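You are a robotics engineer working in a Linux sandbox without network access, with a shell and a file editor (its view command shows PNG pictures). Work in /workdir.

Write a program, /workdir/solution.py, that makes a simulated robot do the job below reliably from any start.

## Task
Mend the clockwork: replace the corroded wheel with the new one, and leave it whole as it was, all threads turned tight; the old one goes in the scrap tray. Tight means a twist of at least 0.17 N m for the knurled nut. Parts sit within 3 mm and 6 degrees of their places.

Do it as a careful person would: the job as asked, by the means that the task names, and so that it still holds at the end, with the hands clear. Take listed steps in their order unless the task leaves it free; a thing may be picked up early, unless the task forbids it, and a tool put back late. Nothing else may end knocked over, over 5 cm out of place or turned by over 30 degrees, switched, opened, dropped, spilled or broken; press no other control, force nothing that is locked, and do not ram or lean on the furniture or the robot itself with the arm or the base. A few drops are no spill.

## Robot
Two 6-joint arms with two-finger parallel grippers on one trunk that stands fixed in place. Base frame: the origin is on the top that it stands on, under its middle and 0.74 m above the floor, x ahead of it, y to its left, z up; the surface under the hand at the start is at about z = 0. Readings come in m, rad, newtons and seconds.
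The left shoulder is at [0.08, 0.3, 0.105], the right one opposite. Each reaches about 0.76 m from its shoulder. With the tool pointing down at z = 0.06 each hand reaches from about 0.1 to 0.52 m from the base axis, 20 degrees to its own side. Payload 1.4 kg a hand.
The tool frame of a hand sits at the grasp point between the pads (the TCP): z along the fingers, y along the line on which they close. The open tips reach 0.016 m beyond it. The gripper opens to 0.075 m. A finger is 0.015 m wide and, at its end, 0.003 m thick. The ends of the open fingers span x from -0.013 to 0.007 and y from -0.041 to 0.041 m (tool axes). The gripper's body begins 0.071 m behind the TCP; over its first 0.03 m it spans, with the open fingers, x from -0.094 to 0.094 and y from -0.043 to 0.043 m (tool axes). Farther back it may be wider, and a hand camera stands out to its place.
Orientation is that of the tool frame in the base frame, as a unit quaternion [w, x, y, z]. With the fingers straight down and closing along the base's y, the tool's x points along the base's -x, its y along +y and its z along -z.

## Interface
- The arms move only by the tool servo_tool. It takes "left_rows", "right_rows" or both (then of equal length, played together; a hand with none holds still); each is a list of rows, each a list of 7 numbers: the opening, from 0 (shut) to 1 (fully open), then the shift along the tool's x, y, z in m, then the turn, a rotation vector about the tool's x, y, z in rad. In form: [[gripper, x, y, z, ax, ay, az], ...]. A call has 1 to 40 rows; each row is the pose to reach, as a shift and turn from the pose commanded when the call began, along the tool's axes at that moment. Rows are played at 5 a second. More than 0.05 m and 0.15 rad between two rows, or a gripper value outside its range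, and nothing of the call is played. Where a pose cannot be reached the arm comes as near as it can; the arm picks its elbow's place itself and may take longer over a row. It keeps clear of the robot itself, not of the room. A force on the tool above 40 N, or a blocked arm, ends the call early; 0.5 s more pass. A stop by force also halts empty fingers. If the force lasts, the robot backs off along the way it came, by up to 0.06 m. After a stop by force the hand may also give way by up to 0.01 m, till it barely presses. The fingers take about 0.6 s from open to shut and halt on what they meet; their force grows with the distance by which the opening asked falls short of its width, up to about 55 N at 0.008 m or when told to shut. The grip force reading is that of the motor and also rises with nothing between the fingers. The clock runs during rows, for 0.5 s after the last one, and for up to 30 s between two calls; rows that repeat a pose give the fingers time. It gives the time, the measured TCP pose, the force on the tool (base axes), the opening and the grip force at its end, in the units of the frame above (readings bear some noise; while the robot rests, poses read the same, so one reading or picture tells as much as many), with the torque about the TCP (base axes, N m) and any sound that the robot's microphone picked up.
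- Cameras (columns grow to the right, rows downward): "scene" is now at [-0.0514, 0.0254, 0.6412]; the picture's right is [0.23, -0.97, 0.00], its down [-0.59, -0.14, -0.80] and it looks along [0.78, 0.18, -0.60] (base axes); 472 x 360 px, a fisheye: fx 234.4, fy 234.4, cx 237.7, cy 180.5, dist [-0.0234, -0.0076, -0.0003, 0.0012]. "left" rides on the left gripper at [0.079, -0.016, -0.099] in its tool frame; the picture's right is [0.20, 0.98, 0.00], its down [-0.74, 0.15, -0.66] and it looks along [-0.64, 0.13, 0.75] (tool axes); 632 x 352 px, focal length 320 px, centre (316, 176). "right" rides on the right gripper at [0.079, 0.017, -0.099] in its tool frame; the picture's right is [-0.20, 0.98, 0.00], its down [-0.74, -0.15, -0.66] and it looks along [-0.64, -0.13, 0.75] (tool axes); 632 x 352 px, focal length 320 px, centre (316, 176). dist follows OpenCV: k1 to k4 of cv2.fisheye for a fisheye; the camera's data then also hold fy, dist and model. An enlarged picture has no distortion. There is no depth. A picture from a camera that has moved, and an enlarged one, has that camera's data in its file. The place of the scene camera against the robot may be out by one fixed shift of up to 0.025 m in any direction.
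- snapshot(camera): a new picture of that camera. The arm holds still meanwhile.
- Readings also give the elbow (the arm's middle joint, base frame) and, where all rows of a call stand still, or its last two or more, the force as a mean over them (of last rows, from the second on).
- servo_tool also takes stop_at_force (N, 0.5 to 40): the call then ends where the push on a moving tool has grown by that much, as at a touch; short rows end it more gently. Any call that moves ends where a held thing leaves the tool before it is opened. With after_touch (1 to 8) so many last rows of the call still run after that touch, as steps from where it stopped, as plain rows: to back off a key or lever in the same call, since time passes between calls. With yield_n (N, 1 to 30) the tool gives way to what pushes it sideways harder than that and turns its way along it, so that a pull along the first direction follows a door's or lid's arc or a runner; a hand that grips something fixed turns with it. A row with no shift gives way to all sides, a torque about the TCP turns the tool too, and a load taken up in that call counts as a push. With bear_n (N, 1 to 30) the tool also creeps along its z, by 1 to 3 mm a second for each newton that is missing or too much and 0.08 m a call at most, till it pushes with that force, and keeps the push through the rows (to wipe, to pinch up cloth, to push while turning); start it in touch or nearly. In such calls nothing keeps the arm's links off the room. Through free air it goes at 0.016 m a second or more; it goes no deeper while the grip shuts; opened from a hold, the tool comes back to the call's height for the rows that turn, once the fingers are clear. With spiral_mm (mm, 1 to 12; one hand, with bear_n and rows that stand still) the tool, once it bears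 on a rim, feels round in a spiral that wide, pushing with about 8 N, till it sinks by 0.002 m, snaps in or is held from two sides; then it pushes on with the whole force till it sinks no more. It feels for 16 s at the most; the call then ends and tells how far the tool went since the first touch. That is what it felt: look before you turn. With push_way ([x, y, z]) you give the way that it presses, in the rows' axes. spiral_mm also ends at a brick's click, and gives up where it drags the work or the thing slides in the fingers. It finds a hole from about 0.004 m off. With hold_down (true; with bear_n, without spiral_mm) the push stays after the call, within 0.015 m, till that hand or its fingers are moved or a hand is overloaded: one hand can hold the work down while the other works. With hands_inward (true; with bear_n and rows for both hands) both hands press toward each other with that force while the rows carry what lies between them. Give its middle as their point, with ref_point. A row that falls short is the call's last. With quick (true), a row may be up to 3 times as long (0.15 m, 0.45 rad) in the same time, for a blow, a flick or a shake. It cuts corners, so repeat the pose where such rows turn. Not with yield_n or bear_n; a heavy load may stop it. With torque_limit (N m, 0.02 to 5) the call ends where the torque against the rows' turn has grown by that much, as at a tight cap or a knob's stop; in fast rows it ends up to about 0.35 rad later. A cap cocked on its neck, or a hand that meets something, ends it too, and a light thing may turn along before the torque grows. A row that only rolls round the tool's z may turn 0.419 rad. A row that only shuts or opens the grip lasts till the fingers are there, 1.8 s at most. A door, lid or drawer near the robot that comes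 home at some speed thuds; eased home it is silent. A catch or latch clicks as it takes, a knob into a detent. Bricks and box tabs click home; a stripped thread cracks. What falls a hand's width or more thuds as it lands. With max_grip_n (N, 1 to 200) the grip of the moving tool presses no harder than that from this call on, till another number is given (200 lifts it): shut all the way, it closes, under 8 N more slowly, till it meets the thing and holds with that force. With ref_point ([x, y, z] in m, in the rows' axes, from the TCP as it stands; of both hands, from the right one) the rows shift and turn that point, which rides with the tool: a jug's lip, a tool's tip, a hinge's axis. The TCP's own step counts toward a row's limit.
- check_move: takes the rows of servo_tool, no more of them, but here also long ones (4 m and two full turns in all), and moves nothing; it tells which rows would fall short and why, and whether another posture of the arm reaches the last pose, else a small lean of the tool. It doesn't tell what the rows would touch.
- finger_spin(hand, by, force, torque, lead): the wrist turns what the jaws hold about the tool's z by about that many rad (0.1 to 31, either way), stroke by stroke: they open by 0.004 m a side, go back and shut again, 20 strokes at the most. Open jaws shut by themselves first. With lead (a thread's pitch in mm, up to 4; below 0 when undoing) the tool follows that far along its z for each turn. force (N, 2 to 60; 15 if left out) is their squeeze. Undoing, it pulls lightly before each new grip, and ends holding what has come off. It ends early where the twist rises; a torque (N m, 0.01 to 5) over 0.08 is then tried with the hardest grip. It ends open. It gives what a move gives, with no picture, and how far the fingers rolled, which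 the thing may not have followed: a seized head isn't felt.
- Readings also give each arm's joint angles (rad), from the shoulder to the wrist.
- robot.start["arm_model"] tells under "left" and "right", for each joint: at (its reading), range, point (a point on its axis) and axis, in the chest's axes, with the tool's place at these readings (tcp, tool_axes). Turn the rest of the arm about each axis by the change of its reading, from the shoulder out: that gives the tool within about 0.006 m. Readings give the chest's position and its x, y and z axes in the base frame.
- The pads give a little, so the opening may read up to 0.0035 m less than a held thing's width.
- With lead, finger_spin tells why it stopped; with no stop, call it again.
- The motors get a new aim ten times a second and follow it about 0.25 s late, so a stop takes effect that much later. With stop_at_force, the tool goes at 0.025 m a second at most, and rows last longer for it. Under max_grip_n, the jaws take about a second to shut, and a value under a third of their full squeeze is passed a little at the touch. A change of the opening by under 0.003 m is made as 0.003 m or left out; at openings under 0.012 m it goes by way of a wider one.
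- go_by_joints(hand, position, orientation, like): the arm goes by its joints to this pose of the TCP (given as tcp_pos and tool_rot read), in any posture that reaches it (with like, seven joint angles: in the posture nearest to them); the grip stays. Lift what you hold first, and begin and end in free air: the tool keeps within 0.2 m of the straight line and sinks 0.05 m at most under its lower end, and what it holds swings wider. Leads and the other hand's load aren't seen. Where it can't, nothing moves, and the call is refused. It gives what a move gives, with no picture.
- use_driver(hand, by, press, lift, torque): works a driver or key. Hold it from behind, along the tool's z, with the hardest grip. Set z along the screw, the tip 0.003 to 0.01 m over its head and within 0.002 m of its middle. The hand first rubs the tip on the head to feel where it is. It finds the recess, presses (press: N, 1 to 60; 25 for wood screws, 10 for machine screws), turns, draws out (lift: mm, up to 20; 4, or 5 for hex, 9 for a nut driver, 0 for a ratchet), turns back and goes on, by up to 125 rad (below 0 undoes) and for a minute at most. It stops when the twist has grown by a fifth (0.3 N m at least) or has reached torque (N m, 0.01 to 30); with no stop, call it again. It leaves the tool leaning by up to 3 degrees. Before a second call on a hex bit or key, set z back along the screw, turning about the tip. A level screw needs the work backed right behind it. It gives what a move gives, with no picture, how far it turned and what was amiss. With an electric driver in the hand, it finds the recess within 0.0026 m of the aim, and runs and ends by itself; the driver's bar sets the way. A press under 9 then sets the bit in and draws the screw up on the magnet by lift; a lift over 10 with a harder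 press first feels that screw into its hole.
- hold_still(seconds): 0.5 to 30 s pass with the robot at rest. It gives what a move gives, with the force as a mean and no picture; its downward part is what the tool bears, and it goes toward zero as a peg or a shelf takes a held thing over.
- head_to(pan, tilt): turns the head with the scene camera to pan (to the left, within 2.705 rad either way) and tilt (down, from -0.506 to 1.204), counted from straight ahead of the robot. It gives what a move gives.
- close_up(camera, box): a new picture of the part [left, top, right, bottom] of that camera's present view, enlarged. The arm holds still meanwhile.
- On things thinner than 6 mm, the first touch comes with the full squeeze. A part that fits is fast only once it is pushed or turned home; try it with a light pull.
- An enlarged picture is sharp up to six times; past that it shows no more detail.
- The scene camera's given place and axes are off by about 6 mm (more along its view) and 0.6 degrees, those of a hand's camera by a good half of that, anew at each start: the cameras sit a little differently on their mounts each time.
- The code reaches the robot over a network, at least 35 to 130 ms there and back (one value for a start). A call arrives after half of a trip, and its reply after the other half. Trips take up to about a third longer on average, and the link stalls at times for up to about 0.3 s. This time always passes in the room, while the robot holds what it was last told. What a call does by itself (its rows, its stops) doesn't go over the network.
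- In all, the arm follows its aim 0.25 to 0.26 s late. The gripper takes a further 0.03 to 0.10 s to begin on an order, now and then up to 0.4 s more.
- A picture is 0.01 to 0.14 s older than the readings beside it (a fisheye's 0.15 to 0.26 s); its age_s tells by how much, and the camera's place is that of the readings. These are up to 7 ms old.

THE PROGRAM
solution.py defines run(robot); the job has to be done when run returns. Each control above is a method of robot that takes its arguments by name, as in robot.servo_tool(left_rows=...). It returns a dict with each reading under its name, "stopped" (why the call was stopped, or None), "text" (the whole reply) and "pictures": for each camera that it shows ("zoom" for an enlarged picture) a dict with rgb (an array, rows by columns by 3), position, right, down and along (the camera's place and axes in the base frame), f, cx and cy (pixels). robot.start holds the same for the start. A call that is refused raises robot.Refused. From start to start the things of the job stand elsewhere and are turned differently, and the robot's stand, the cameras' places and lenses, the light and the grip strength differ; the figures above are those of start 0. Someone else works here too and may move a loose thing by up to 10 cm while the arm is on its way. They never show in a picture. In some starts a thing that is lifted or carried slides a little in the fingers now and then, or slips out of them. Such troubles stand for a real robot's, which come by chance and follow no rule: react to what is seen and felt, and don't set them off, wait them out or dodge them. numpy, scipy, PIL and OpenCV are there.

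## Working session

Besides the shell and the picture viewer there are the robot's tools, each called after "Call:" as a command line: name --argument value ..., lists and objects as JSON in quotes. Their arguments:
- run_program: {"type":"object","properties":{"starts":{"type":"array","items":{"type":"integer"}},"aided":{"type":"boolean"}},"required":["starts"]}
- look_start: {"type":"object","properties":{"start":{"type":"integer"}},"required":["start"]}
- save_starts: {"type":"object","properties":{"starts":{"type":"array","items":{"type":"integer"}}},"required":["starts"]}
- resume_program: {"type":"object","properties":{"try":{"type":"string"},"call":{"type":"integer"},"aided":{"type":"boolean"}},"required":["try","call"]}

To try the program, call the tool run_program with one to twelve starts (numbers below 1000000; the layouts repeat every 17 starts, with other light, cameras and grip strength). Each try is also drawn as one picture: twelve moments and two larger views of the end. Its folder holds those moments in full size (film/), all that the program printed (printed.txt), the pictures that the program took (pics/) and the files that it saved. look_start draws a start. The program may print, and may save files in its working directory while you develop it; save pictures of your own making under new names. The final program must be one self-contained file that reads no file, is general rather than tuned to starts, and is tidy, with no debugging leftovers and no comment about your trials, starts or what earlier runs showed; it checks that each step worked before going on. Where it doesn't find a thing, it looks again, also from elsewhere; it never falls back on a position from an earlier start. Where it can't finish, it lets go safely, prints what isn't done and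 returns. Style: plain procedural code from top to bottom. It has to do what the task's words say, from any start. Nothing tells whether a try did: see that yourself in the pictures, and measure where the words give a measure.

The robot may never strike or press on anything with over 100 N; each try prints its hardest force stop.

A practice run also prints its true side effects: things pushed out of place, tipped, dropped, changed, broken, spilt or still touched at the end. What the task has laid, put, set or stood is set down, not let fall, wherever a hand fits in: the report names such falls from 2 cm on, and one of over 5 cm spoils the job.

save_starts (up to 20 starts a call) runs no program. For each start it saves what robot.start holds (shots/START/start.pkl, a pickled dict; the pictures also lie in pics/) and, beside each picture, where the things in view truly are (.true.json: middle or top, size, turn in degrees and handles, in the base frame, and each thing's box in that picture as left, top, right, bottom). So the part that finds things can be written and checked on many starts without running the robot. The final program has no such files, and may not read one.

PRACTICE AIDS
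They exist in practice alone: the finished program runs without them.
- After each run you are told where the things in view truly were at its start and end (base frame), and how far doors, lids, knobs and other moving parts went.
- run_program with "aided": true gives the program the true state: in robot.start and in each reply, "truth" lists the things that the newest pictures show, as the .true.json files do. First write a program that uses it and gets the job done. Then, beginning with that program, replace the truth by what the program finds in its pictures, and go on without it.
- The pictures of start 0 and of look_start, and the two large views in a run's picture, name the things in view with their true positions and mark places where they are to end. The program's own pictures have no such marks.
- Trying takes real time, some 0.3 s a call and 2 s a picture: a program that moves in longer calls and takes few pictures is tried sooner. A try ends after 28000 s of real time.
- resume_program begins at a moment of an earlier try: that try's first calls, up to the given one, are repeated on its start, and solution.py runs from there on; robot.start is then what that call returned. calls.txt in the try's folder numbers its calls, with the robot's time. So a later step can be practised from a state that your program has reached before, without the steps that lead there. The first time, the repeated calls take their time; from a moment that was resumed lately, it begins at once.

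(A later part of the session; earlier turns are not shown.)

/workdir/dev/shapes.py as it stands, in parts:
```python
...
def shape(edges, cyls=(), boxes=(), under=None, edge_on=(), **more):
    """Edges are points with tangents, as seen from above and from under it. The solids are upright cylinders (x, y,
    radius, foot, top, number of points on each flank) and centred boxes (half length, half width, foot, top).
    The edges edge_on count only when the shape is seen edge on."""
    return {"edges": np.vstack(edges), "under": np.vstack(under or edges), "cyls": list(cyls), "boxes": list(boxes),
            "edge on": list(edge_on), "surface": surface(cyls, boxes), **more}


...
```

```bash
cd /workdir; cat runs/052_start219/pics/007_scene.json | head -c 600; echo; ls runs/052_start219/pics/*.png | xargs -n1 basename | awk -F_ '($1>=155 && $1<=200)||($1>=405&&$1<=470)' | tr '\n' ' '; echo; ls runs/052_start220/pics/*.png | xargs -n1 basename | awk -F_ '($1>=520 && $1<=575)' | tr '\n' ' '; echo; sed -n 160,176p runs/052_start219/calls.txt | tr '\n' ';'; echo; sed -n 405,445p runs/052_start219/calls.txt | tr '\n' ';'; echo;  sed -n 525,546p runs/052_start220/calls.txt | tr '\n' ';'; cat dev/mont.py
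```

```text
{"position": [-0.0693, 0.0001, 0.6102], "right": [0.0006, -1.0, 0.0], "down": [-0.8133, -0.0005, -0.5819], "along": [0.5819, 0.0004, -0.8133], "f": 234.4, "cx": 237.7, "cy": 180.5, "fy": 234.4, "dist": [-0.0234, -0.0076, -0.0003, 0.0012], "model": "fisheye", "age_s": 0.175}
162_zoom.png 166_left.png 168_left.png 170_left.png 175_zoom.png 178_zoom.png 186_zoom.png 191_left.png 193_left.png 195_left.png 199_zoom.png 405_zoom.png 406_left.png 408_zoom.png 409_left.png 411_zoom.png 412_left.png 415_zoom.png 416_left.png 418_zoom.png 419_left.png 421_zoom.png 423_left.png 425_zoom.png 426_left.png 428_zoom.png 429_left.png 431_zoom.png 432_left.png 434_zoom.png 435_left.png 439_left.png 440_zoom.png 444_left.png 446_left.png 448_left.png 450_left.png 454_left.png 462_scene.png 463_zoom.png 464_zoom.png 465_zoom.png 466_zoom.png 467_zoom.png 468_zoom.png 469_zoom.png 
520_zoom.png 531_left.png 532_zoom.png 568_left.png 569_zoom.png 575_zoom.png 
160 245.2 s check_move;161 247.7 s servo_tool;162 247.8 s snapshot;163 248.9 s servo_tool;164 249.0 s snapshot;165 250.1 s servo_tool;166 250.1 s snapshot;167 251.0 s servo_tool;168 251.9 s servo_tool;169 253.3 s servo_tool;170 253.4 s close_up;171 254.6 s servo_tool;172 255.6 s servo_tool;173 259.4 s servo_tool;174 260.1 s go_by_joints;175 261.2 s head_to;176 261.3 s snapshot;
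405 434.3 s snapshot;406 436.2 s servo_tool;407 436.3 s snapshot;408 437.4 s servo_tool;409 437.5 s snapshot;410 438.6 s servo_tool;411 438.7 s snapshot;412 439.7 s servo_tool;413 441.1 s servo_tool;414 442.5 s servo_tool;415 442.6 s snapshot;416 443.2 s servo_tool;417 444.2 s servo_tool;418 445.3 s servo_tool;419 447.8 s servo_tool;420 448.6 s go_by_joints;421 449.6 s head_to;422 449.7 s snapshot;423 449.8 s close_up;424 449.9 s close_up;425 450.0 s close_up;426 450.1 s close_up;427 450.2 s close_up;428 450.3 s close_up;429 451.6 s close_up;430 455.6 s check_move;431 457.8 s servo_tool;432 458.0 s close_up;433 477.6 s check_move;434 479.2 s servo_tool;435 479.2 s snapshot;436 481.8 s servo_tool;437 481.8 s snapshot;438 483.9 s servo_tool;439 486.3 s servo_tool;440 487.0 s go_by_joints;441 488.1 s head_to;442 488.1 s snapshot;443 488.2 s close_up;444 488.3 s close_up;445 488.5 s close_up;
525 599.7 s servo_tool;526 603.3 s servo_tool;527 603.4 s check_move;528 606.5 s servo_tool;529 606.6 s close_up;530 610.2 s servo_tool;531 610.3 s close_up;532 611.7 s servo_tool;533 611.9 s close_up;534 613.5 s servo_tool;535 613.6 s close_up;536 614.8 s servo_tool;537 615.6 s servo_tool;538 616.5 s servo_tool;539 617.5 s servo_tool;540 618.9 s servo_tool;541 619.9 s servo_tool;542 621.1 s servo_tool;543 624.2 s servo_tool;544 625.0 s go_by_joints;545 626.1 s head_to;546 626.2 s snapshot;import sys,cv2,numpy as np,glob
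# mont.py out cols scale files...
out,cols,sc=sys.argv[1],int(sys.argv[2]),float(sys.argv[3])
I=[]
for f in sys.argv[4:]:
    im=cv2.imread(f); im=cv2.resize(im,None,fx=sc,fy=sc,interpolation=cv2.INTER_AREA if sc<1 else cv2.INTER_CUBIC)
    cv2.putText(im,f.split('/')[-1][:-4],(3,12),0,0.45,(0,255,255),1); I.append(im)
H=max(i.shape[0] for i in I);W=max(i.shape[1] for i in I)
M=np.zeros((H*((len(I)+cols-1)//cols),W*cols,3),np.uint8)
for k,i in enumerate(I): M[k//cols*H:k//cols*H+i.shape[0],k%cols*W:k%cols*W+i.shape[1]]=i
cv2.imwrite('/workdir/pics/'+out+'.png',M); print(M.shape)
```

```bash
cd /workdir; python3 - <<'E'
import glob,os,subprocess
out=[]
for s in (219,220):
    fs=sorted(glob.glob(f'runs/052_start{s}/pics/*.png'))
    idx=[i for i,f in enumerate(fs) if f.endswith('scene.png')]
    print(s,[os.path.basename(fs[i]) for i in idx])
    for i in idx[2:-1]:
        print('  ',[os.path.basename(f) for f in fs[i-4:i+10]])
E
```

```text
219 ['000_scene.png', '007_scene.png', '206_scene.png', '462_scene.png', '483_scene.png', '730_scene.png']
   ['191_left.png', '193_left.png', '195_left.png', '199_zoom.png', '206_scene.png', '207_zoom.png', '208_zoom.png', '209_zoom.png', '210_zoom.png', '211_zoom.png', '212_zoom.png', '213_zoom.png', '216_zoom.png', '217_zoom.png']
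   ['446_left.png', '448_left.png', '450_left.png', '454_left.png', '462_scene.png', '463_zoom.png', '464_zoom.png', '465_zoom.png', '466_zoom.png', '467_zoom.png', '468_zoom.png', '469_zoom.png', '472_zoom.png', '476_left.png']
   ['469_zoom.png', '472_zoom.png', '476_left.png', '478_left.png', '483_scene.png', '484_zoom.png', '485_zoom.png', '486_zoom.png', '487_zoom.png', '488_zoom.png', '489_zoom.png', '490_zoom.png', '493_zoom.png', '497_left.png']
220 ['000_scene.png', '007_scene.png', '592_scene.png', '696_scene.png']
   ['575_zoom.png', '577_zoom.png', '579_zoom.png', '581_zoom.png', '592_scene.png', '593_zoom.png', '594_zoom.png', '595_zoom.png', '596_zoom.png', '597_zoom.png', '598_zoom.png', '599_zoom.png', '602_zoom.png', '603_zoom.png']
```

```bash
cd /workdir; P=runs/052_start219/pics; Q=runs/052_start220/pics; python3 - <<E
import cv2,numpy as np
fs=['$P/195_left.png','$P/199_zoom.png','$P/216_zoom.png','$P/217_zoom.png','$P/450_left.png','$P/454_left.png','$P/472_zoom.png','$P/478_left.png','$Q/579_zoom.png','$Q/581_zoom.png','$Q/602_zoom.png','$Q/603_zoom.png']
M=np.zeros((3*220,4*300,3),np.uint8)
for k,f in enumerate(fs):
    im=cv2.imread(f); s=min(300/im.shape[1],220/im.shape[0]); im=cv2.resize(im,None,fx=s,fy=s,interpolation=cv2.INTER_AREA)
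    cv2.putText(im,f[14:17]+' '+f.split('/')[-1][:-4],(3,12),0,0.45,(0,255,255),1)
    M[k//4*220:k//4*220+im.shape[0],k%4*300:k%4*300+im.shape[1]]=im
cv2.imwrite('pics/m052.png',M)
E
```

```text
(no output)
```

View /workdir/pics/m052.png

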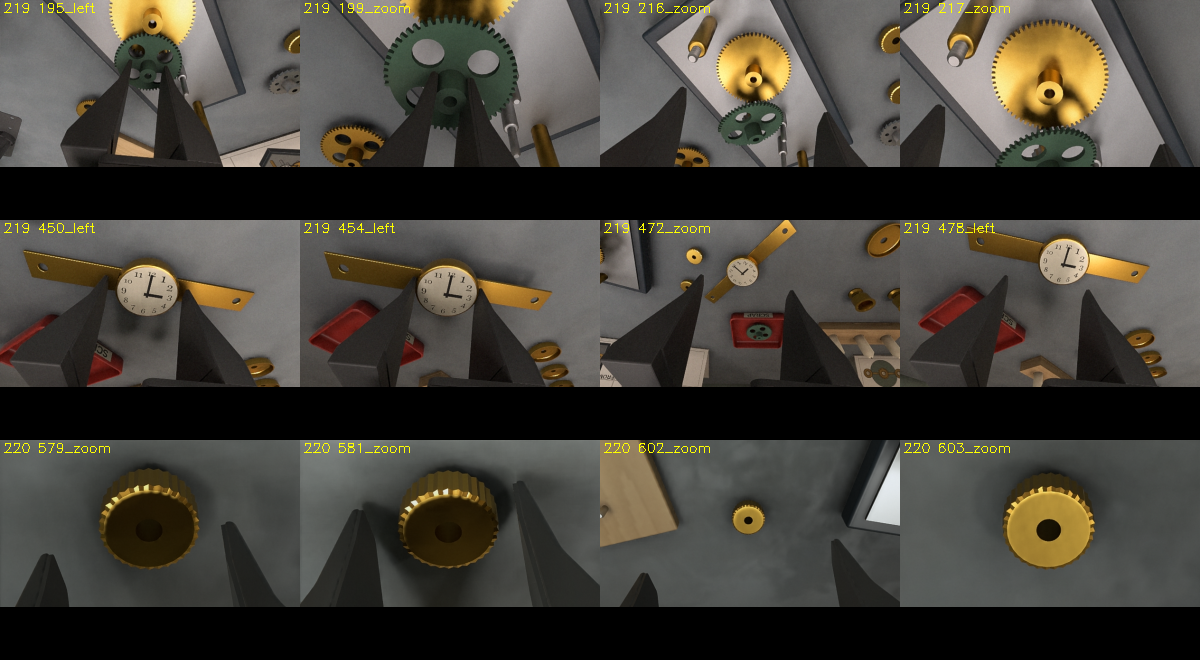

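Call:
run_program --starts '[224,225,226,227,228,229,230,231,232,233,234,235]'

```text
start 224: the program ran to its end; ended at 699 s after 544 calls; force stops 0; side effects: none; picture: runs/053_start224/film.png
truly, at the start (base frame, m): movement stand middle [0.265, -0.02, 0.048], turned -122.0 degrees; spring barrel middle [0.297, 0.007, 0.043], turned -122.0 degrees; third wheel middle [0.258, -0.043, 0.059], turned -122.0 degrees; escape wheel middle [0.229, -0.06, 0.066], turned -122.0 degrees; new wheel middle [0.346, -0.207, 0.013], turned 60.0 degrees; dial bridge middle [0.265, -0.02, 0.09], turned -122.0 degrees; knurled nut middle [0.312, 0.054, 0.091], turned -122.0 degrees; knurled nut middle [0.218, -0.094, 0.091], turned -122.0 degrees; corroded wheel middle [0.26, -0.006, 0.052], turned -122.0 degrees; movement scrap top [0.395, 0.23, 0.004], turned -90.0 degrees; scrap tray middle [0.395, 0.23, 0.011], turned -90.0 degrees; dinner candle middle [0.4, 0.4, 0.038], turned -90.0 degrees; peg board middle [0.28, -0.325, 0.012], turned -90.0 degrees; dinner candle middle [0.4, 0.46, 0.038], turned -90.0 degrees; short candle cup middle [0.29, 0.415, 0.018], turned -90.0 degrees; candle holder block middle [0.4, 0.46, 0.011], turned -90.0 degrees
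truly, at the end (base frame, m): movement stand middle [0.265, -0.02, 0.048], turned -122.0 degrees; spring barrel middle [0.297, 0.007, 0.043], turned -122.0 degrees; third wheel middle [0.258, -0.044, 0.059], turned -143.0 degrees; escape wheel middle [0.229, -0.06, 0.066], turned -124.0 degrees; new wheel middle [0.26, -0.006, 0.052], turned 116.0 degrees; dial bridge middle [0.265, -0.021, 0.09], turned -123.0 degrees; knurled nut middle [0.312, 0.054, 0.091], turned 128.0 degrees; knurled nut middle [0.218, -0.094, 0.091], turned 90.0 degrees; corroded wheel middle [0.397, 0.236, 0.017], turned -69.0 degrees; movement scrap top [0.395, 0.23, 0.004], turned -90.0 degrees; eye hood middle [0.199, -0.56, 0.031], turned 0.0 degrees; drip pan middle [0.19, 0.493, 0.005], turned -90.0 degrees; drip pan middle [0.19, 0.411, 0.005], turned -90.0 degrees; short candle cup middle [0.29, 0.49, 0.018], turned -90.0 degrees; lens board middle [0.3, -0.56, 0.037], turned 0.0 degrees; tall candle cup middle [0.29, 0.565, 0.023], turned -90.0 degrees
Done.

start 225: the program ran to its end; ended at 631 s after 534 calls; force stops 0; side effects: none; picture: runs/053_start225/film.png
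truly, at the start (base frame, m): movement stand middle [0.328, 0.098, 0.048], turned -90.0 degrees; spring barrel middle [0.34, 0.138, 0.043], turned -90.0 degrees; third wheel middle [0.334, 0.075, 0.059], turned -90.0 degrees; escape wheel middle [0.319, 0.045, 0.066], turned -90.0 degrees; new wheel middle [0.11, -0.069, 0.013], turned -179.0 degrees; dial bridge middle [0.328, 0.098, 0.09], turned -90.0 degrees; knurled nut middle [0.328, 0.186, 0.091], turned -90.0 degrees; knurled nut middle [0.328, 0.01, 0.091], turned -90.0 degrees; corroded wheel middle [0.316, 0.107, 0.052], turned -90.0 degrees; movement scrap top [0.395, 0.43, 0.004], turned -90.0 degrees; card carrier middle [0.39, -0.36, 0.029], turned 0.0 degrees; lens board middle [0.3, -0.36, 0.037], turned 0.0 degrees; scrap tray middle [0.395, 0.43, 0.011], turned -90.0 degrees; eye hood middle [0.199, -0.36, 0.031], turned 0.0 degrees; peg board middle [0.28, -0.125, 0.012], turned -90.0 degrees; leaflet middle [0.591, 0.09, 0.133], turned -93.0 degrees
truly, at the end (base frame, m): movement stand middle [0.328, 0.098, 0.048], turned -90.0 degrees; spring barrel middle [0.34, 0.138, 0.043], turned -90.0 degrees; third wheel middle [0.335, 0.074, 0.059], turned -85.0 degrees; escape wheel middle [0.319, 0.045, 0.066], turned 32.0 degrees; new wheel middle [0.316, 0.107, 0.052], turned -142.0 degrees; dial bridge middle [0.329, 0.099, 0.09], turned -90.0 degrees; knurled nut middle [0.329, 0.186, 0.091], turned 119.0 degrees; knurled nut middle [0.328, 0.01, 0.091], turned 99.0 degrees; corroded wheel middle [0.398, 0.44, 0.017], turned -36.0 degrees; movement scrap top [0.395, 0.43, 0.004], turned -90.0 degrees; dividing fin middle [0.19, -0.5, 0.03], turned -90.0 degrees; eye hood middle [0.199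, -0.36, 0.031], turned 0.0 degrees; lens board middle [0.3, -0.36, 0.037], turned 0.0 degrees; scrap tray middle [0.395, 0.43, 0.011], turned -90.0 degrees; dinner candle middle [0.4, 0.6, 0.038], turned -90.0 degrees; card carrier middle [0.39, -0.36, 0.029], turned 0.0 degrees
Done.

start 226: the program ran to its end; ended at 626 s after 529 calls; force stops 0; side effects: none; picture: runs/053_start226/film.png
truly, at the start (base frame, m): movement stand middle [0.275, 0.239, 0.048], turned -112.0 degrees; spring barrel middle [0.301, 0.271, 0.043], turned -112.0 degrees; third wheel middle [0.272, 0.214, 0.059], turned -112.0 degrees; escape wheel middle [0.247, 0.193, 0.066], turned -112.0 degrees; new wheel middle [0.168, 0.002, 0.013], turned -52.0 degrees; dial bridge middle [0.275, 0.239, 0.09], turned -112.0 degrees; knurled nut middle [0.308, 0.32, 0.091], turned -112.0 degrees; knurled nut middle [0.242, 0.157, 0.091], turned -112.0 degrees; corroded wheel middle [0.267, 0.251, 0.052], turned -112.0 degrees; movement scrap top [0.445, 0.53, 0.004], turned -90.0 degrees; lens board middle [0.35, -0.26, 0.037], turned 0.0 degrees; card carrier middle [0.44, -0.26, 0.029], turned 0.0 degrees; eye hood middle [0.249, -0.26, 0.031], turned 0.0 degrees; dividing fin middle [0.24, -0.4, 0.03], turned -90.0 degrees; scrap tray middle [0.445, 0.53, 0.011], turned -90.0 degrees; leaflet middle [0.643, 0.158, 0.133], turned -88.0 degrees
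truly, at the end (base frame, m): movement stand middle [0.275, 0.238, 0.048], turned -112.0 degrees; spring barrel middle [0.301, 0.271, 0.043], turned -112.0 degrees; third wheel middle [0.273, 0.215, 0.059], turned -111.0 degrees; escape wheel middle [0.247, 0.193, 0.066], turned -95.0 degrees; new wheel middle [0.267, 0.251, 0.052], turned 33.0 degrees; dial bridge middle [0.275, 0.238, 0.09], turned -112.0 degrees; knurled nut middle [0.308, 0.32, 0.091], turned 105.0 degrees; knurled nut middle [0.242, 0.157, 0.091], turned -88.0 degrees; corroded wheel middle [0.446, 0.536, 0.017], turned -5.0 degrees; movement scrap top [0.445, 0.53, 0.004], turned -90.0 degrees; dividing fin middle [0.24, -0.4, 0.03], turned -90.0 degrees; eye hood middle [0.249, -0.26, 0.031], turned 0.0 degrees; lens board middle [0.35, -0.26, 0.037], turned 0.0 degrees; scrap tray middle [0.445, 0.53, 0.011], turned -90.0 degrees; slide rail middle [0.48, -0.545, 0.011], turned -90.0 degrees; card carrier middle [0.44, -0.26, 0.029], turned 0.0 degrees
Done.

start 227: the program ran to its end; ended at 671 s after 548 calls; force stops 0; side effects: none; picture: runs/053_start227/film.png
truly, at the start (base frame, m): movement stand middle [0.3, -0.017, 0.048], turned -82.0 degrees; spring barrel middle [0.307, 0.025, 0.043], turned -82.0 degrees; third wheel middle [0.31, -0.039, 0.059], turned -82.0 degrees; escape wheel middle [0.298, -0.071, 0.066], turned -82.0 degrees; new wheel middle [0.176, -0.239, 0.014], turned 113.0 degrees; dial bridge middle [0.3, -0.017, 0.09], turned -82.0 degrees; knurled nut middle [0.288, 0.071, 0.091], turned -82.0 degrees; knurled nut middle [0.312, -0.104, 0.091], turned -82.0 degrees; corroded wheel middle [0.287, -0.009, 0.052], turned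 -82.0 degrees; movement scrap top [0.445, 0.28, 0.004], turned -90.0 degrees; scrap tray middle [0.445, 0.28, 0.011], turned -90.0 degrees; peg board middle [0.291, -0.27, 0.012], turned -116.0 degrees; dinner candle middle [0.45, 0.45, 0.038], turned -90.0 degrees; short candle cup middle [0.34, 0.465, 0.018], turned -90.0 degrees; dinner candle middle [0.45, 0.51, 0.038], turned -90.0 degrees; lens board middle [0.35, -0.51, 0.037], turned 0.0 degrees
truly, at the end (base frame, m): movement stand middle [0.3, -0.017, 0.048], turned -82.0 degrees; spring barrel middle [0.307, 0.025, 0.043], turned -82.0 degrees; third wheel middle [0.31, -0.039, 0.059], turned -89.0 degrees; escape wheel middle [0.299, -0.07, 0.066], turned -69.0 degrees; new wheel middle [0.288, -0.009, 0.052], turned 172.0 degrees; dial bridge middle [0.3, -0.016, 0.09], turned -82.0 degrees; knurled nut middle [0.288, 0.071, 0.091], turned 134.0 degrees; knurled nut middle [0.313, -0.104, 0.091], turned -164.0 degrees; corroded wheel middle [0.446, 0.283, 0.017], turned -33.0 degrees; movement scrap top [0.445, 0.28, 0.004], turned -90.0 degrees; eye hood middle [0.249, -0.51, 0.031], turned 0.0 degrees; drip pan middle [0.24, 0.461, 0.005], turned -90.0 degrees; drip pan middle [0.24, 0.543, 0.005], turned -90.0 degrees; dividing fin middle [0.24, -0.65, 0.03], turned -90.0 degrees; short candle cup middle [0.34, 0.465, 0.018], turned -90.0 degrees; lens board middle [0.35, -0.51, 0.037], turned 0.0 degrees
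Done.

start 228: the program ran to its end; ended at 675 s after 525 calls; force stops 0; side effects: none; picture: runs/053_start228/film.png
truly, at the start (base frame, m): movement stand middle [0.23, 0.073, 0.048], turned -108.0 degrees; spring barrel middle [0.253, 0.108, 0.043], turned -108.0 degrees; third wheel middle [0.229, 0.049, 0.059], turned -108.0 degrees; escape wheel middle [0.205, 0.025, 0.066], turned -108.0 degrees; new wheel middle [0.283, -0.309, 0.025], turned -169.0 degrees; dial bridge middle [0.23, 0.073, 0.09], turned -108.0 degrees; knurled nut middle [0.256, 0.157, 0.091], turned -108.0 degrees; knurled nut middle [0.203, -0.011, 0.091], turned -108.0 degrees; corroded wheel middle [0.221, 0.085, 0.052], turned -108.0 degrees; movement scrap top [0.445, 0.28, 0.004], turned -90.0 degrees; scrap tray middle [0.445, 0.28, 0.011], turned -90.0 degrees; peg board middle [0.277, -0.276, 0.012], turned -120.0 degrees; dinner candle middle [0.45, 0.45, 0.038], turned -90.0 degrees; short candle cup middle [0.34, 0.465, 0.018], turned -90.0 degrees; dinner candle middle [0.45, 0.51, 0.038], turned -90.0 degrees; lens board middle [0.35, -0.51, 0.037], turned 0.0 degrees
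truly, at the end (base frame, m): movement stand middle [0.23, 0.073, 0.048], turned -108.0 degrees; spring barrel middle [0.254, 0.107, 0.043], turned -108.0 degrees; third wheel middle [0.229, 0.049, 0.059], turned -101.0 degrees; escape wheel middle [0.205, 0.025, 0.066], turned -84.0 degrees; new wheel middle [0.221, 0.085, 0.052], turned -165.0 degrees; dial bridge middle [0.23, 0.072, 0.09], turned -108.0 degrees; knurled nut middle [0.257, 0.157, 0.091], turned 95.0 degrees; knurled nut middle [0.203, -0.011, 0.091], turned 117.0 degrees; corroded wheel middle [0.447, 0.285, 0.017], turned -60.0 degrees; movement scrap top [0.445, 0.28, 0.004], turned -90.0 degrees; eye hood middle [0.249, -0.51, 0.031], turned 0.0 degrees; drip pan middle [0.24, 0.461, 0.005], turned -90.0 degrees; drip pan middle [0.24, 0.543, 0.005], turned -90.0 degrees; dividing fin middle [0.24, -0.65, 0.03], turned -90.0 degrees; short candle cup middle [0.34, 0.465, 0.018], turned -90.0 degrees; lens board middle [0.35, -0.51, 0.037], turned 0.0 degrees
Done.

start 229: the program ran to its end; ended at 644 s after 567 calls; force stops 0; side effects: none; picture: runs/053_start229/film.png
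truly, at the start (base frame, m): movement stand middle [0.251, -0.053, 0.048], turned -8.0 degrees; spring barrel middle [0.212, -0.036, 0.043], turned -8.0 degrees; new wheel middle [0.302, -0.279, 0.013], turned 131.0 degrees; dial bridge middle [0.251, -0.053, 0.09], turned -8.0 degrees; knurled nut middle [0.163, -0.041, 0.091], turned -8.0 degrees; knurled nut middle [0.338, -0.065, 0.091], turned -8.0 degrees; corroded wheel middle [0.24, -0.064, 0.052], turned -8.0 degrees; movement scrap top [0.445, 0.18, 0.004], turned -90.0 degrees; dinner candle middle [0.45, 0.35, 0.038], turned -90.0 degrees; short candle cup middle [0.34, 0.365, 0.018], turned -90.0 degrees; dinner candle middle [0.45, 0.41, 0.038], turned -90.0 degrees; candle holder block middle [0.45, 0.41, 0.011], turned -90.0 degrees; scrap tray middle [0.445, 0.18, 0.011], turned -90.0 degrees; peg board middle [0.33, -0.375, 0.012], turned -90.0 degrees; short candle cup middle [0.34, 0.44, 0.018], turned -90.0 degrees; dinner candle middle [0.45, 0.47, 0.038], turned -90.0 degrees
truly, at the end (base frame, m): movement stand middle [0.251, -0.053, 0.048], turned -8.0 degrees; spring barrel middle [0.213, -0.036, 0.043], turned -8.0 degrees; third wheel middle [0.275, -0.05, 0.059], turned -27.0 degrees; escape wheel middle [0.303, -0.069, 0.066], turned 134.0 degrees; new wheel middle [0.24, -0.064, 0.052], turned 164.0 degrees; dial bridge middle [0.25, -0.054, 0.09], turned -8.0 degrees; knurled nut middle [0.163, -0.041, 0.091], turned -154.0 degrees; knurled nut middle [0.338, -0.065, 0.091], turned 23.0 degrees; corroded wheel middle [0.452, 0.182, 0.017], turned 88.0 degrees; movement scrap top [0.445, 0.18, 0.004], turned -90.0 degrees; drip pan middle [0.24, 0.525, 0.005], turned -90.0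 degrees; drip pan middle [0.24, 0.443, 0.005], turned -90.0 degrees; eye hood middle [0.249, -0.61, 0.031], turned 0.0 degrees; drip pan middle [0.24, 0.361, 0.005], turned -90.0 degrees; tall candle cup middle [0.34, 0.515, 0.023], turned -90.0 degrees; short candle cup middle [0.34, 0.44, 0.018], turned -90.0 degrees
new wheel: it is not where it was
Done.

start 230: the program ran to its end; ended at 623 s after 561 calls; force stops 0; side effects: none; picture: runs/053_start230/film.png
truly, at the start (base frame, m): movement stand middle [0.286, 0.308, 0.048], turned -94.0 degrees; spring barrel middle [0.301, 0.347, 0.043], turned -94.0 degrees; third wheel middle [0.291, 0.284, 0.059], turned -94.0 degrees; escape wheel middle [0.274, 0.256, 0.066], turned -94.0 degrees; new wheel middle [0.258, -0.007, 0.014], turned 112.0 degrees; dial bridge middle [0.286, 0.308, 0.09], turned -94.0 degrees; knurled nut middle [0.28, 0.221, 0.091], turned -94.0 degrees; corroded wheel middle [0.275, 0.318, 0.052], turned -94.0 degrees; movement scrap top [0.445, 0.53, 0.004], turned -90.0 degrees; lens board middle [0.35, -0.26, 0.037], turned 0.0 degrees; card carrier middle [0.44, -0.26, 0.029], turned 0.0 degrees; eye hood middle [0.249, -0.26, 0.031], turned 0.0 degrees; dividing fin middle [0.24, -0.4, 0.03], turned -90.0 degrees; leaflet middle [0.61, 0.164, 0.133], turned -90.0 degrees; scrap tray middle [0.445, 0.53, 0.011], turned -90.0 degrees; slide rail middle [0.48, -0.545, 0.011], turned -90.0 degrees
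truly, at the end (base frame, m): movement stand middle [0.286, 0.308, 0.048], turned -94.0 degrees; spring barrel middle [0.301, 0.347, 0.043], turned -94.0 degrees; third wheel middle [0.291, 0.284, 0.059], turned -63.0 degrees; escape wheel middle [0.274, 0.256, 0.066], turned -32.0 degrees; new wheel middle [0.275, 0.318, 0.052], turned 171.0 degrees; dial bridge middle [0.286, 0.308, 0.09], turned -93.0 degrees; knurled nut middle [0.292, 0.396, 0.091], turned 103.0 degrees; knurled nut middle [0.281, 0.22, 0.091], turned 109.0 degrees; corroded wheel middle [0.446, 0.538, 0.017], turned -28.0 degrees; movement scrap top [0.445, 0.53, 0.004], turned -90.0 degrees; dividing fin middle [0.24, -0.4, 0.03], turned -90.0 degrees; eye hood middle [0.249, -0.26, 0.031], turned 0.0 degrees; lens board middle [0.35, -0.26, 0.037], turned 0.0 degrees; scrap tray middle [0.445, 0.53, 0.011], turned -90.0 degrees; slide rail middle [0.48, -0.545, 0.011], turned -90.0 degrees; dinner candle middle [0.45, 0.7, 0.038], turned -90.0 degrees
Done.

start 231: the program ran to its end; ended at 704 s after 547 calls; force stops 0; side effects: none; picture: runs/053_start231/film.png
truly, at the start (base frame, m): movement stand middle [0.265, 0.042, 0.048], turned -51.0 degrees; spring barrel middle [0.249, 0.081, 0.043], turned -51.0 degrees; escape wheel middle [0.291, -0.005, 0.066], turned -51.0 degrees; new wheel middle [0.243, -0.364, 0.013], turned 160.0 degrees; dial bridge middle [0.265, 0.042, 0.09], turned -51.0 degrees; knurled nut middle [0.209, 0.11, 0.091], turned -51.0 degrees; knurled nut middle [0.32, -0.026, 0.091], turned -51.0 degrees; corroded wheel middle [0.25, 0.041, 0.052], turned -51.0 degrees; movement scrap top [0.445, 0.28, 0.004], turned -90.0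 degrees; scrap tray middle [0.445, 0.28, 0.011], turned -90.0 degrees; peg board middle [0.33, -0.275, 0.012], turned -90.0 degrees; dinner candle middle [0.45, 0.45, 0.038], turned -90.0 degrees; short candle cup middle [0.34, 0.465, 0.018], turned -90.0 degrees; dinner candle middle [0.45, 0.51, 0.038], turned -90.0 degrees; lens board middle [0.35, -0.51, 0.037], turned 0.0 degrees; card carrier middle [0.44, -0.51, 0.029], turned 0.0 degrees
truly, at the end (base frame, m): movement stand middle [0.265, 0.042, 0.048], turned -51.0 degrees; spring barrel middle [0.249, 0.08, 0.043], turned -51.0 degrees; third wheel middle [0.285, 0.027, 0.059], turned -64.0 degrees; escape wheel middle [0.292, -0.005, 0.066], turned -7.0 degrees; new wheel middle [0.25, 0.041, 0.052], turned -171.0 degrees; dial bridge middle [0.264, 0.042, 0.09], turned -51.0 degrees; knurled nut middle [0.21, 0.11, 0.091], turned 156.0 degrees; knurled nut middle [0.321, -0.026, 0.091], turned -145.0 degrees; corroded wheel middle [0.448, 0.287, 0.017], turned -1.0 degrees; movement scrap top [0.445, 0.28, 0.004], turned -90.0 degrees; eye hood middle [0.249, -0.51, 0.031], turned 0.0 degrees; drip pan middle [0.24, 0.461, 0.005], turned -90.0 degrees; drip pan middle [0.24, 0.543, 0.005], turned -90.0 degrees; dividing fin middle [0.24, -0.65, 0.03], turned -90.0 degrees; lens board middle [0.35, -0.51, 0.037], turned 0.0 degrees; short candle cup middle [0.34, 0.465, 0.018], turned -90.0 degrees
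new wheel: it is not where it was
Done.

start 232: the program ran to its end; ended at 677 s after 557 calls; force stops 0; side effects: none; picture: runs/053_start232/film.png
truly, at the start (base frame, m): movement stand middle [0.263, 0.078, 0.048], turned -147.0 degrees; third wheel middle [0.247, 0.06, 0.059], turned -147.0 degrees; escape wheel middle [0.213, 0.057, 0.066], turned -147.0 degrees; new wheel middle [0.134, -0.148, 0.013], turned -175.0 degrees; dial bridge middle [0.263, 0.078, 0.09], turned -147.0 degrees; knurled nut middle [0.337, 0.125, 0.091], turned -147.0 degrees; knurled nut middle [0.189, 0.031, 0.091], turned -147.0 degrees; corroded wheel middle [0.264, 0.093, 0.052], turned -147.0 degrees; movement scrap top [0.341, 0.293, 0.004], turned -7.0 degrees; lens board middle [0.35, -0.36, 0.037], turned 0.0 degrees; scrap tray middle [0.341, 0.293, 0.011], turned -7.0 degrees; card carrier middle [0.44, -0.36, 0.029], turned 0.0 degrees; eye hood middle [0.249, -0.36, 0.031], turned 0.0 degrees; leaflet middle [0.556, 0.155, 0.133], turned -86.0 degrees; peg board middle [0.277, -0.135, 0.012], turned -114.0 degrees; dividing fin middle [0.24, -0.5, 0.03], turned -90.0 degrees
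truly, at the end (base frame, m): movement stand middle [0.263, 0.077, 0.048], turned -147.0 degrees; spring barrel middle [0.303, 0.089, 0.043], turned -147.0 degrees; third wheel middle [0.247, 0.059, 0.059], turned -171.0 degrees; escape wheel middle [0.214, 0.056, 0.066], turned -131.0 degrees; new wheel middle [0.264, 0.092, 0.052], turned -149.0 degrees; dial bridge middle [0.263, 0.078, 0.09], turned -147.0 degrees; knurled nut middle [0.337, 0.125, 0.091], turned 61.0 degrees; knurled nut middle [0.189, 0.03, 0.091], turned 103.0 degrees; corroded wheel middle [0.344, 0.298, 0.017], turned -105.0 degrees; movement scrap top [0.341, 0.293, 0.004], turned -7.0 degrees; dividing fin middle [0.24, -0.5, 0.03], turned -90.0 degrees; eye hood middle [0.249, -0.36, 0.031], turned 0.0 degrees; short candle cup middle [0.34, 0.615, 0.018], turned -90.0 degrees; lens board middle [0.35, -0.36, 0.037], turned 0.0 degrees; scrap tray middle [0.341, 0.293, 0.011], turned -7.0 degrees; dinner candle middle [0.45, 0.6, 0.038], turned -90.0 degrees
Done.

start 233: the program ran to its end; ended at 687 s after 550 calls; force stops 0; side effects: none; picture: runs/053_start233/film.png
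truly, at the start (base frame, m): movement stand middle [0.278, -0.018, 0.048], turned -81.0 degrees; spring barrel middle [0.284, 0.024, 0.043], turned -81.0 degrees; third wheel middle [0.287, -0.04, 0.059], turned -81.0 degrees; escape wheel middle [0.276, -0.072, 0.066], turned -81.0 degrees; new wheel middle [0.372, -0.224, 0.014], turned -46.0 degrees; dial bridge middle [0.278, -0.017, 0.09], turned -81.0 degrees; knurled nut middle [0.265, 0.07, 0.091], turned -81.0 degrees; knurled nut middle [0.291, -0.105, 0.091], turned -81.0 degrees; corroded wheel middle [0.264, -0.01, 0.052], turned -81.0 degrees; movement scrap top [0.445, 0.28, 0.004], turned -90.0 degrees; scrap tray middle [0.445, 0.28, 0.011], turned -90.0 degrees; peg board middle [0.343, -0.286, 0.012], turned -86.0 degrees; dinner candle middle [0.45, 0.45, 0.038], turned -90.0 degrees; short candle cup middle [0.34, 0.465, 0.018], turned -90.0 degrees; dinner candle middle [0.45, 0.51, 0.038], turned -90.0 degrees; lens board middle [0.35, -0.51, 0.037], turned 0.0 degrees
truly, at the end (base frame, m): movement stand middle [0.278, -0.017, 0.048], turned -81.0 degrees; spring barrel middle [0.284, 0.024, 0.043], turned -81.0 degrees; third wheel middle [0.288, -0.039, 0.059], turned -116.0 degrees; escape wheel middle [0.277, -0.071, 0.066], turned -67.0 degrees; new wheel middle [0.264, -0.01, 0.052], turned -6.0 degrees; dial bridge middle [0.279, -0.017, 0.09], turned -82.0 degrees; knurled nut middle [0.265, 0.07, 0.091], turned -90.0 degrees; knurled nut middle [0.291, -0.104, 0.091], turned 130.0 degrees; corroded wheel middle [0.444, 0.284, 0.017], turned -33.0 degrees; movement scrap top [0.445, 0.28, 0.004], turned -90.0 degrees; eye hood middle [0.249, -0.51, 0.031], turned 0.0 degrees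; drip pan middle [0.24, 0.461, 0.005], turned -90.0 degrees; drip pan middle [0.24, 0.543, 0.005], turned -90.0 degrees; dividing fin middle [0.24, -0.65, 0.03], turned -90.0 degrees; short candle cup middle [0.34, 0.465, 0.018], turned -90.0 degrees; lens board middle [0.35, -0.51, 0.037], turned 0.0 degrees
Done.

start 234: the program ran to its end; ended at 634 s after 517 calls; force stops 0; side effects: none; picture: runs/053_start234/film.png
truly, at the start (base frame, m): movement stand middle [0.414, 0.149, 0.048], turned -88.0 degrees; spring barrel middle [0.425, 0.189, 0.043], turned -88.0 degrees; third wheel middle [0.421, 0.126, 0.059], turned -88.0 degrees; escape wheel middle [0.406, 0.095, 0.066], turned -88.0 degrees; new wheel middle [0.225, 0.278, 0.013], turned -77.0 degrees; dial bridge middle [0.414, 0.149, 0.09], turned -88.0 degrees; knurled nut middle [0.411, 0.237, 0.091], turned -88.0 degrees; knurled nut middle [0.416, 0.061, 0.091], turned -88.0 degrees; corroded wheel middle [0.401, 0.158, 0.052], turned -88.0 degrees; movement scrap top [0.445, 0.53, 0.004], turned -90.0 degrees; lens board middle [0.35, -0.26, 0.037], turned 0.0 degrees; card carrier middle [0.44, -0.26, 0.029], turned 0.0 degrees; eye hood middle [0.249, -0.26, 0.031], turned 0.0 degrees; dividing fin middle [0.24, -0.4, 0.03], turned -90.0 degrees; leaflet middle [0.639, 0.34, 0.133], turned -90.0 degrees; scrap tray middle [0.445, 0.53, 0.011], turned -90.0 degrees
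truly, at the end (base frame, m): movement stand middle [0.414, 0.149, 0.048], turned -88.0 degrees; spring barrel middle [0.425, 0.189, 0.043], turned -88.0 degrees; third wheel middle [0.421, 0.126, 0.059], turned -71.0 degrees; escape wheel middle [0.407, 0.096, 0.066], turned -57.0 degrees; new wheel middle [0.402, 0.158, 0.052], turned -126.0 degrees; dial bridge middle [0.414, 0.149, 0.09], turned -88.0 degrees; knurled nut middle [0.412, 0.237, 0.091], turned 120.0 degrees; knurled nut middle [0.417, 0.061, 0.091], turned 148.0 degrees; corroded wheel middle [0.447, 0.537, 0.017], turned 17.0 degrees; movement scrap top [0.445, 0.53, 0.004], turned -90.0 degrees; dividing fin middle [0.24, -0.4, 0.03], turned -90.0 degrees; eye hood middle [0.249, -0.26, 0.031], turned 0.0 degrees; lens board middle [0.35, -0.26, 0.037], turned 0.0 degrees; scrap tray middle [0.445, 0.53, 0.011], turned -90.0 degrees; slide rail middle [0.48, -0.545, 0.011], turned -90.0 degrees; card carrier middle [0.44, -0.26, 0.029], turned 0.0 degrees
Done.

start 235: the program ran to its end; ended at 681 s after 582 calls; force stops 0; side effects: none; picture: runs/053_start235/film.png
truly, at the start (base frame, m): movement stand middle [0.358, 0.195, 0.048], turned -62.0 degrees; spring barrel middle [0.35, 0.236, 0.043], turned -62.0 degrees; third wheel middle [0.374, 0.177, 0.059], turned -62.0 degrees; escape wheel middle [0.374, 0.144, 0.066], turned -62.0 degrees; new wheel middle [0.153, 0.037, 0.013], turned -31.0 degrees; dial bridge middle [0.358, 0.195, 0.09], turned -62.0 degrees; knurled nut middle [0.317, 0.273, 0.091], turned -62.0 degrees; knurled nut middle [0.399, 0.117, 0.091], turned -62.0 degrees; corroded wheel middle [0.343, 0.197, 0.052], turned -62.0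 degrees; movement scrap top [0.395, 0.43, 0.004], turned -90.0 degrees; card carrier middle [0.39, -0.36, 0.029], turned 0.0 degrees; lens board middle [0.3, -0.36, 0.037], turned 0.0 degrees; scrap tray middle [0.395, 0.43, 0.011], turned -90.0 degrees; eye hood middle [0.199, -0.36, 0.031], turned 0.0 degrees; peg board middle [0.28, -0.125, 0.012], turned -90.0 degrees; leaflet middle [0.596, 0.112, 0.133], turned -90.0 degrees
truly, at the end (base frame, m): movement stand middle [0.358, 0.195, 0.048], turned -62.0 degrees; spring barrel middle [0.35, 0.236, 0.043], turned -62.0 degrees; third wheel middle [0.375, 0.177, 0.059], turned -29.0 degrees; escape wheel middle [0.374, 0.144, 0.066], turned -19.0 degrees; new wheel middle [0.343, 0.197, 0.052], turned 24.0 degrees; dial bridge middle [0.358, 0.195, 0.09], turned -62.0 degrees; knurled nut middle [0.317, 0.273, 0.091], turned 143.0 degrees; knurled nut middle [0.399, 0.117, 0.091], turned 158.0 degrees; corroded wheel middle [0.395, 0.439, 0.017], turned -23.0 degrees; movement scrap top [0.395, 0.43, 0.004], turned -90.0 degrees; dividing fin middle [0.19, -0.5, 0.03], turned -90.0 degrees; eye hood middle [0.199, -0.36, 0.031], turned 0.0 degrees; short candle cup middle [0.29, 0.615, 0.018], turned -90.0 degrees; lens board middle [0.3, -0.36, 0.037], turned 0.0 degrees; scrap tray middle [0.395, 0.43, 0.011], turned -90.0 degrees; dinner candle middle [0.4, 0.6, 0.038], turned -90.0 degrees
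third wheel: the arm was stopped
Done.
```

```bash
cd /workdir; for d in runs/052_start* runs/053_start*; do cmp -s $d/solution.py solution.py || echo "differs $d"; done; echo checked; python3 - <<'E'
import cv2,numpy as np,glob,os
fs=[]
for s in range(224,236):
    p=sorted(glob.glob(f'runs/053_start{s}/pics/*.png'))
    i=[k for k,f in enumerate(p) if f.endswith('scene.png')][-1]
    fs.append(p[-1])
p=sorted(glob.glob('runs/053_start235/pics/*.png'))
idx=[k for k,f in enumerate(p) if f.endswith('scene.png')]
print([os.path.basename(p[k]) for k in idx])
i=idx[2]; fs+= [p[i-2],p[i-1],p[i+8],p[i+9]]
M=np.zeros((4*220,4*300,3),np.uint8)
for k,f in enumerate(fs):
    im=cv2.imread(f); s=min(300/im.shape[1],220/im.shape[0]); im=cv2.resize(im,None,fx=s,fy=s,interpolation=cv2.INTER_AREA)
    cv2.putText(im,f[14:17]+' '+f.split('/')[-1][:-4],(3,12),0,0.45,(0,255,255),1)
    M[k//4*220:k//4*220+im.shape[0],k%4*300:k%4*300+im.shape[1]]=im
cv2.imwrite('pics/m053.png',M)
E
```

```text
checked
['000_scene.png', '007_scene.png', '273_scene.png', '623_scene.png']
```

View /workdir/pics/m053.png

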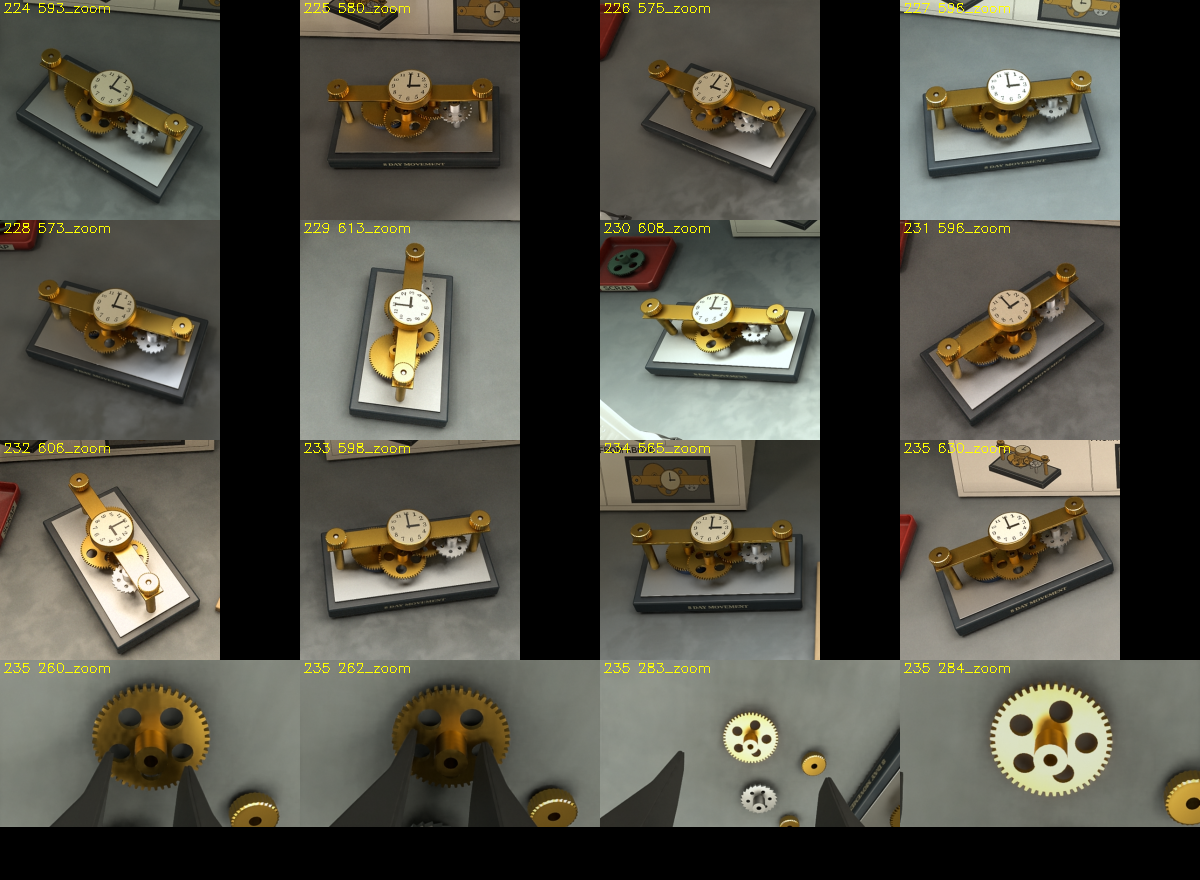

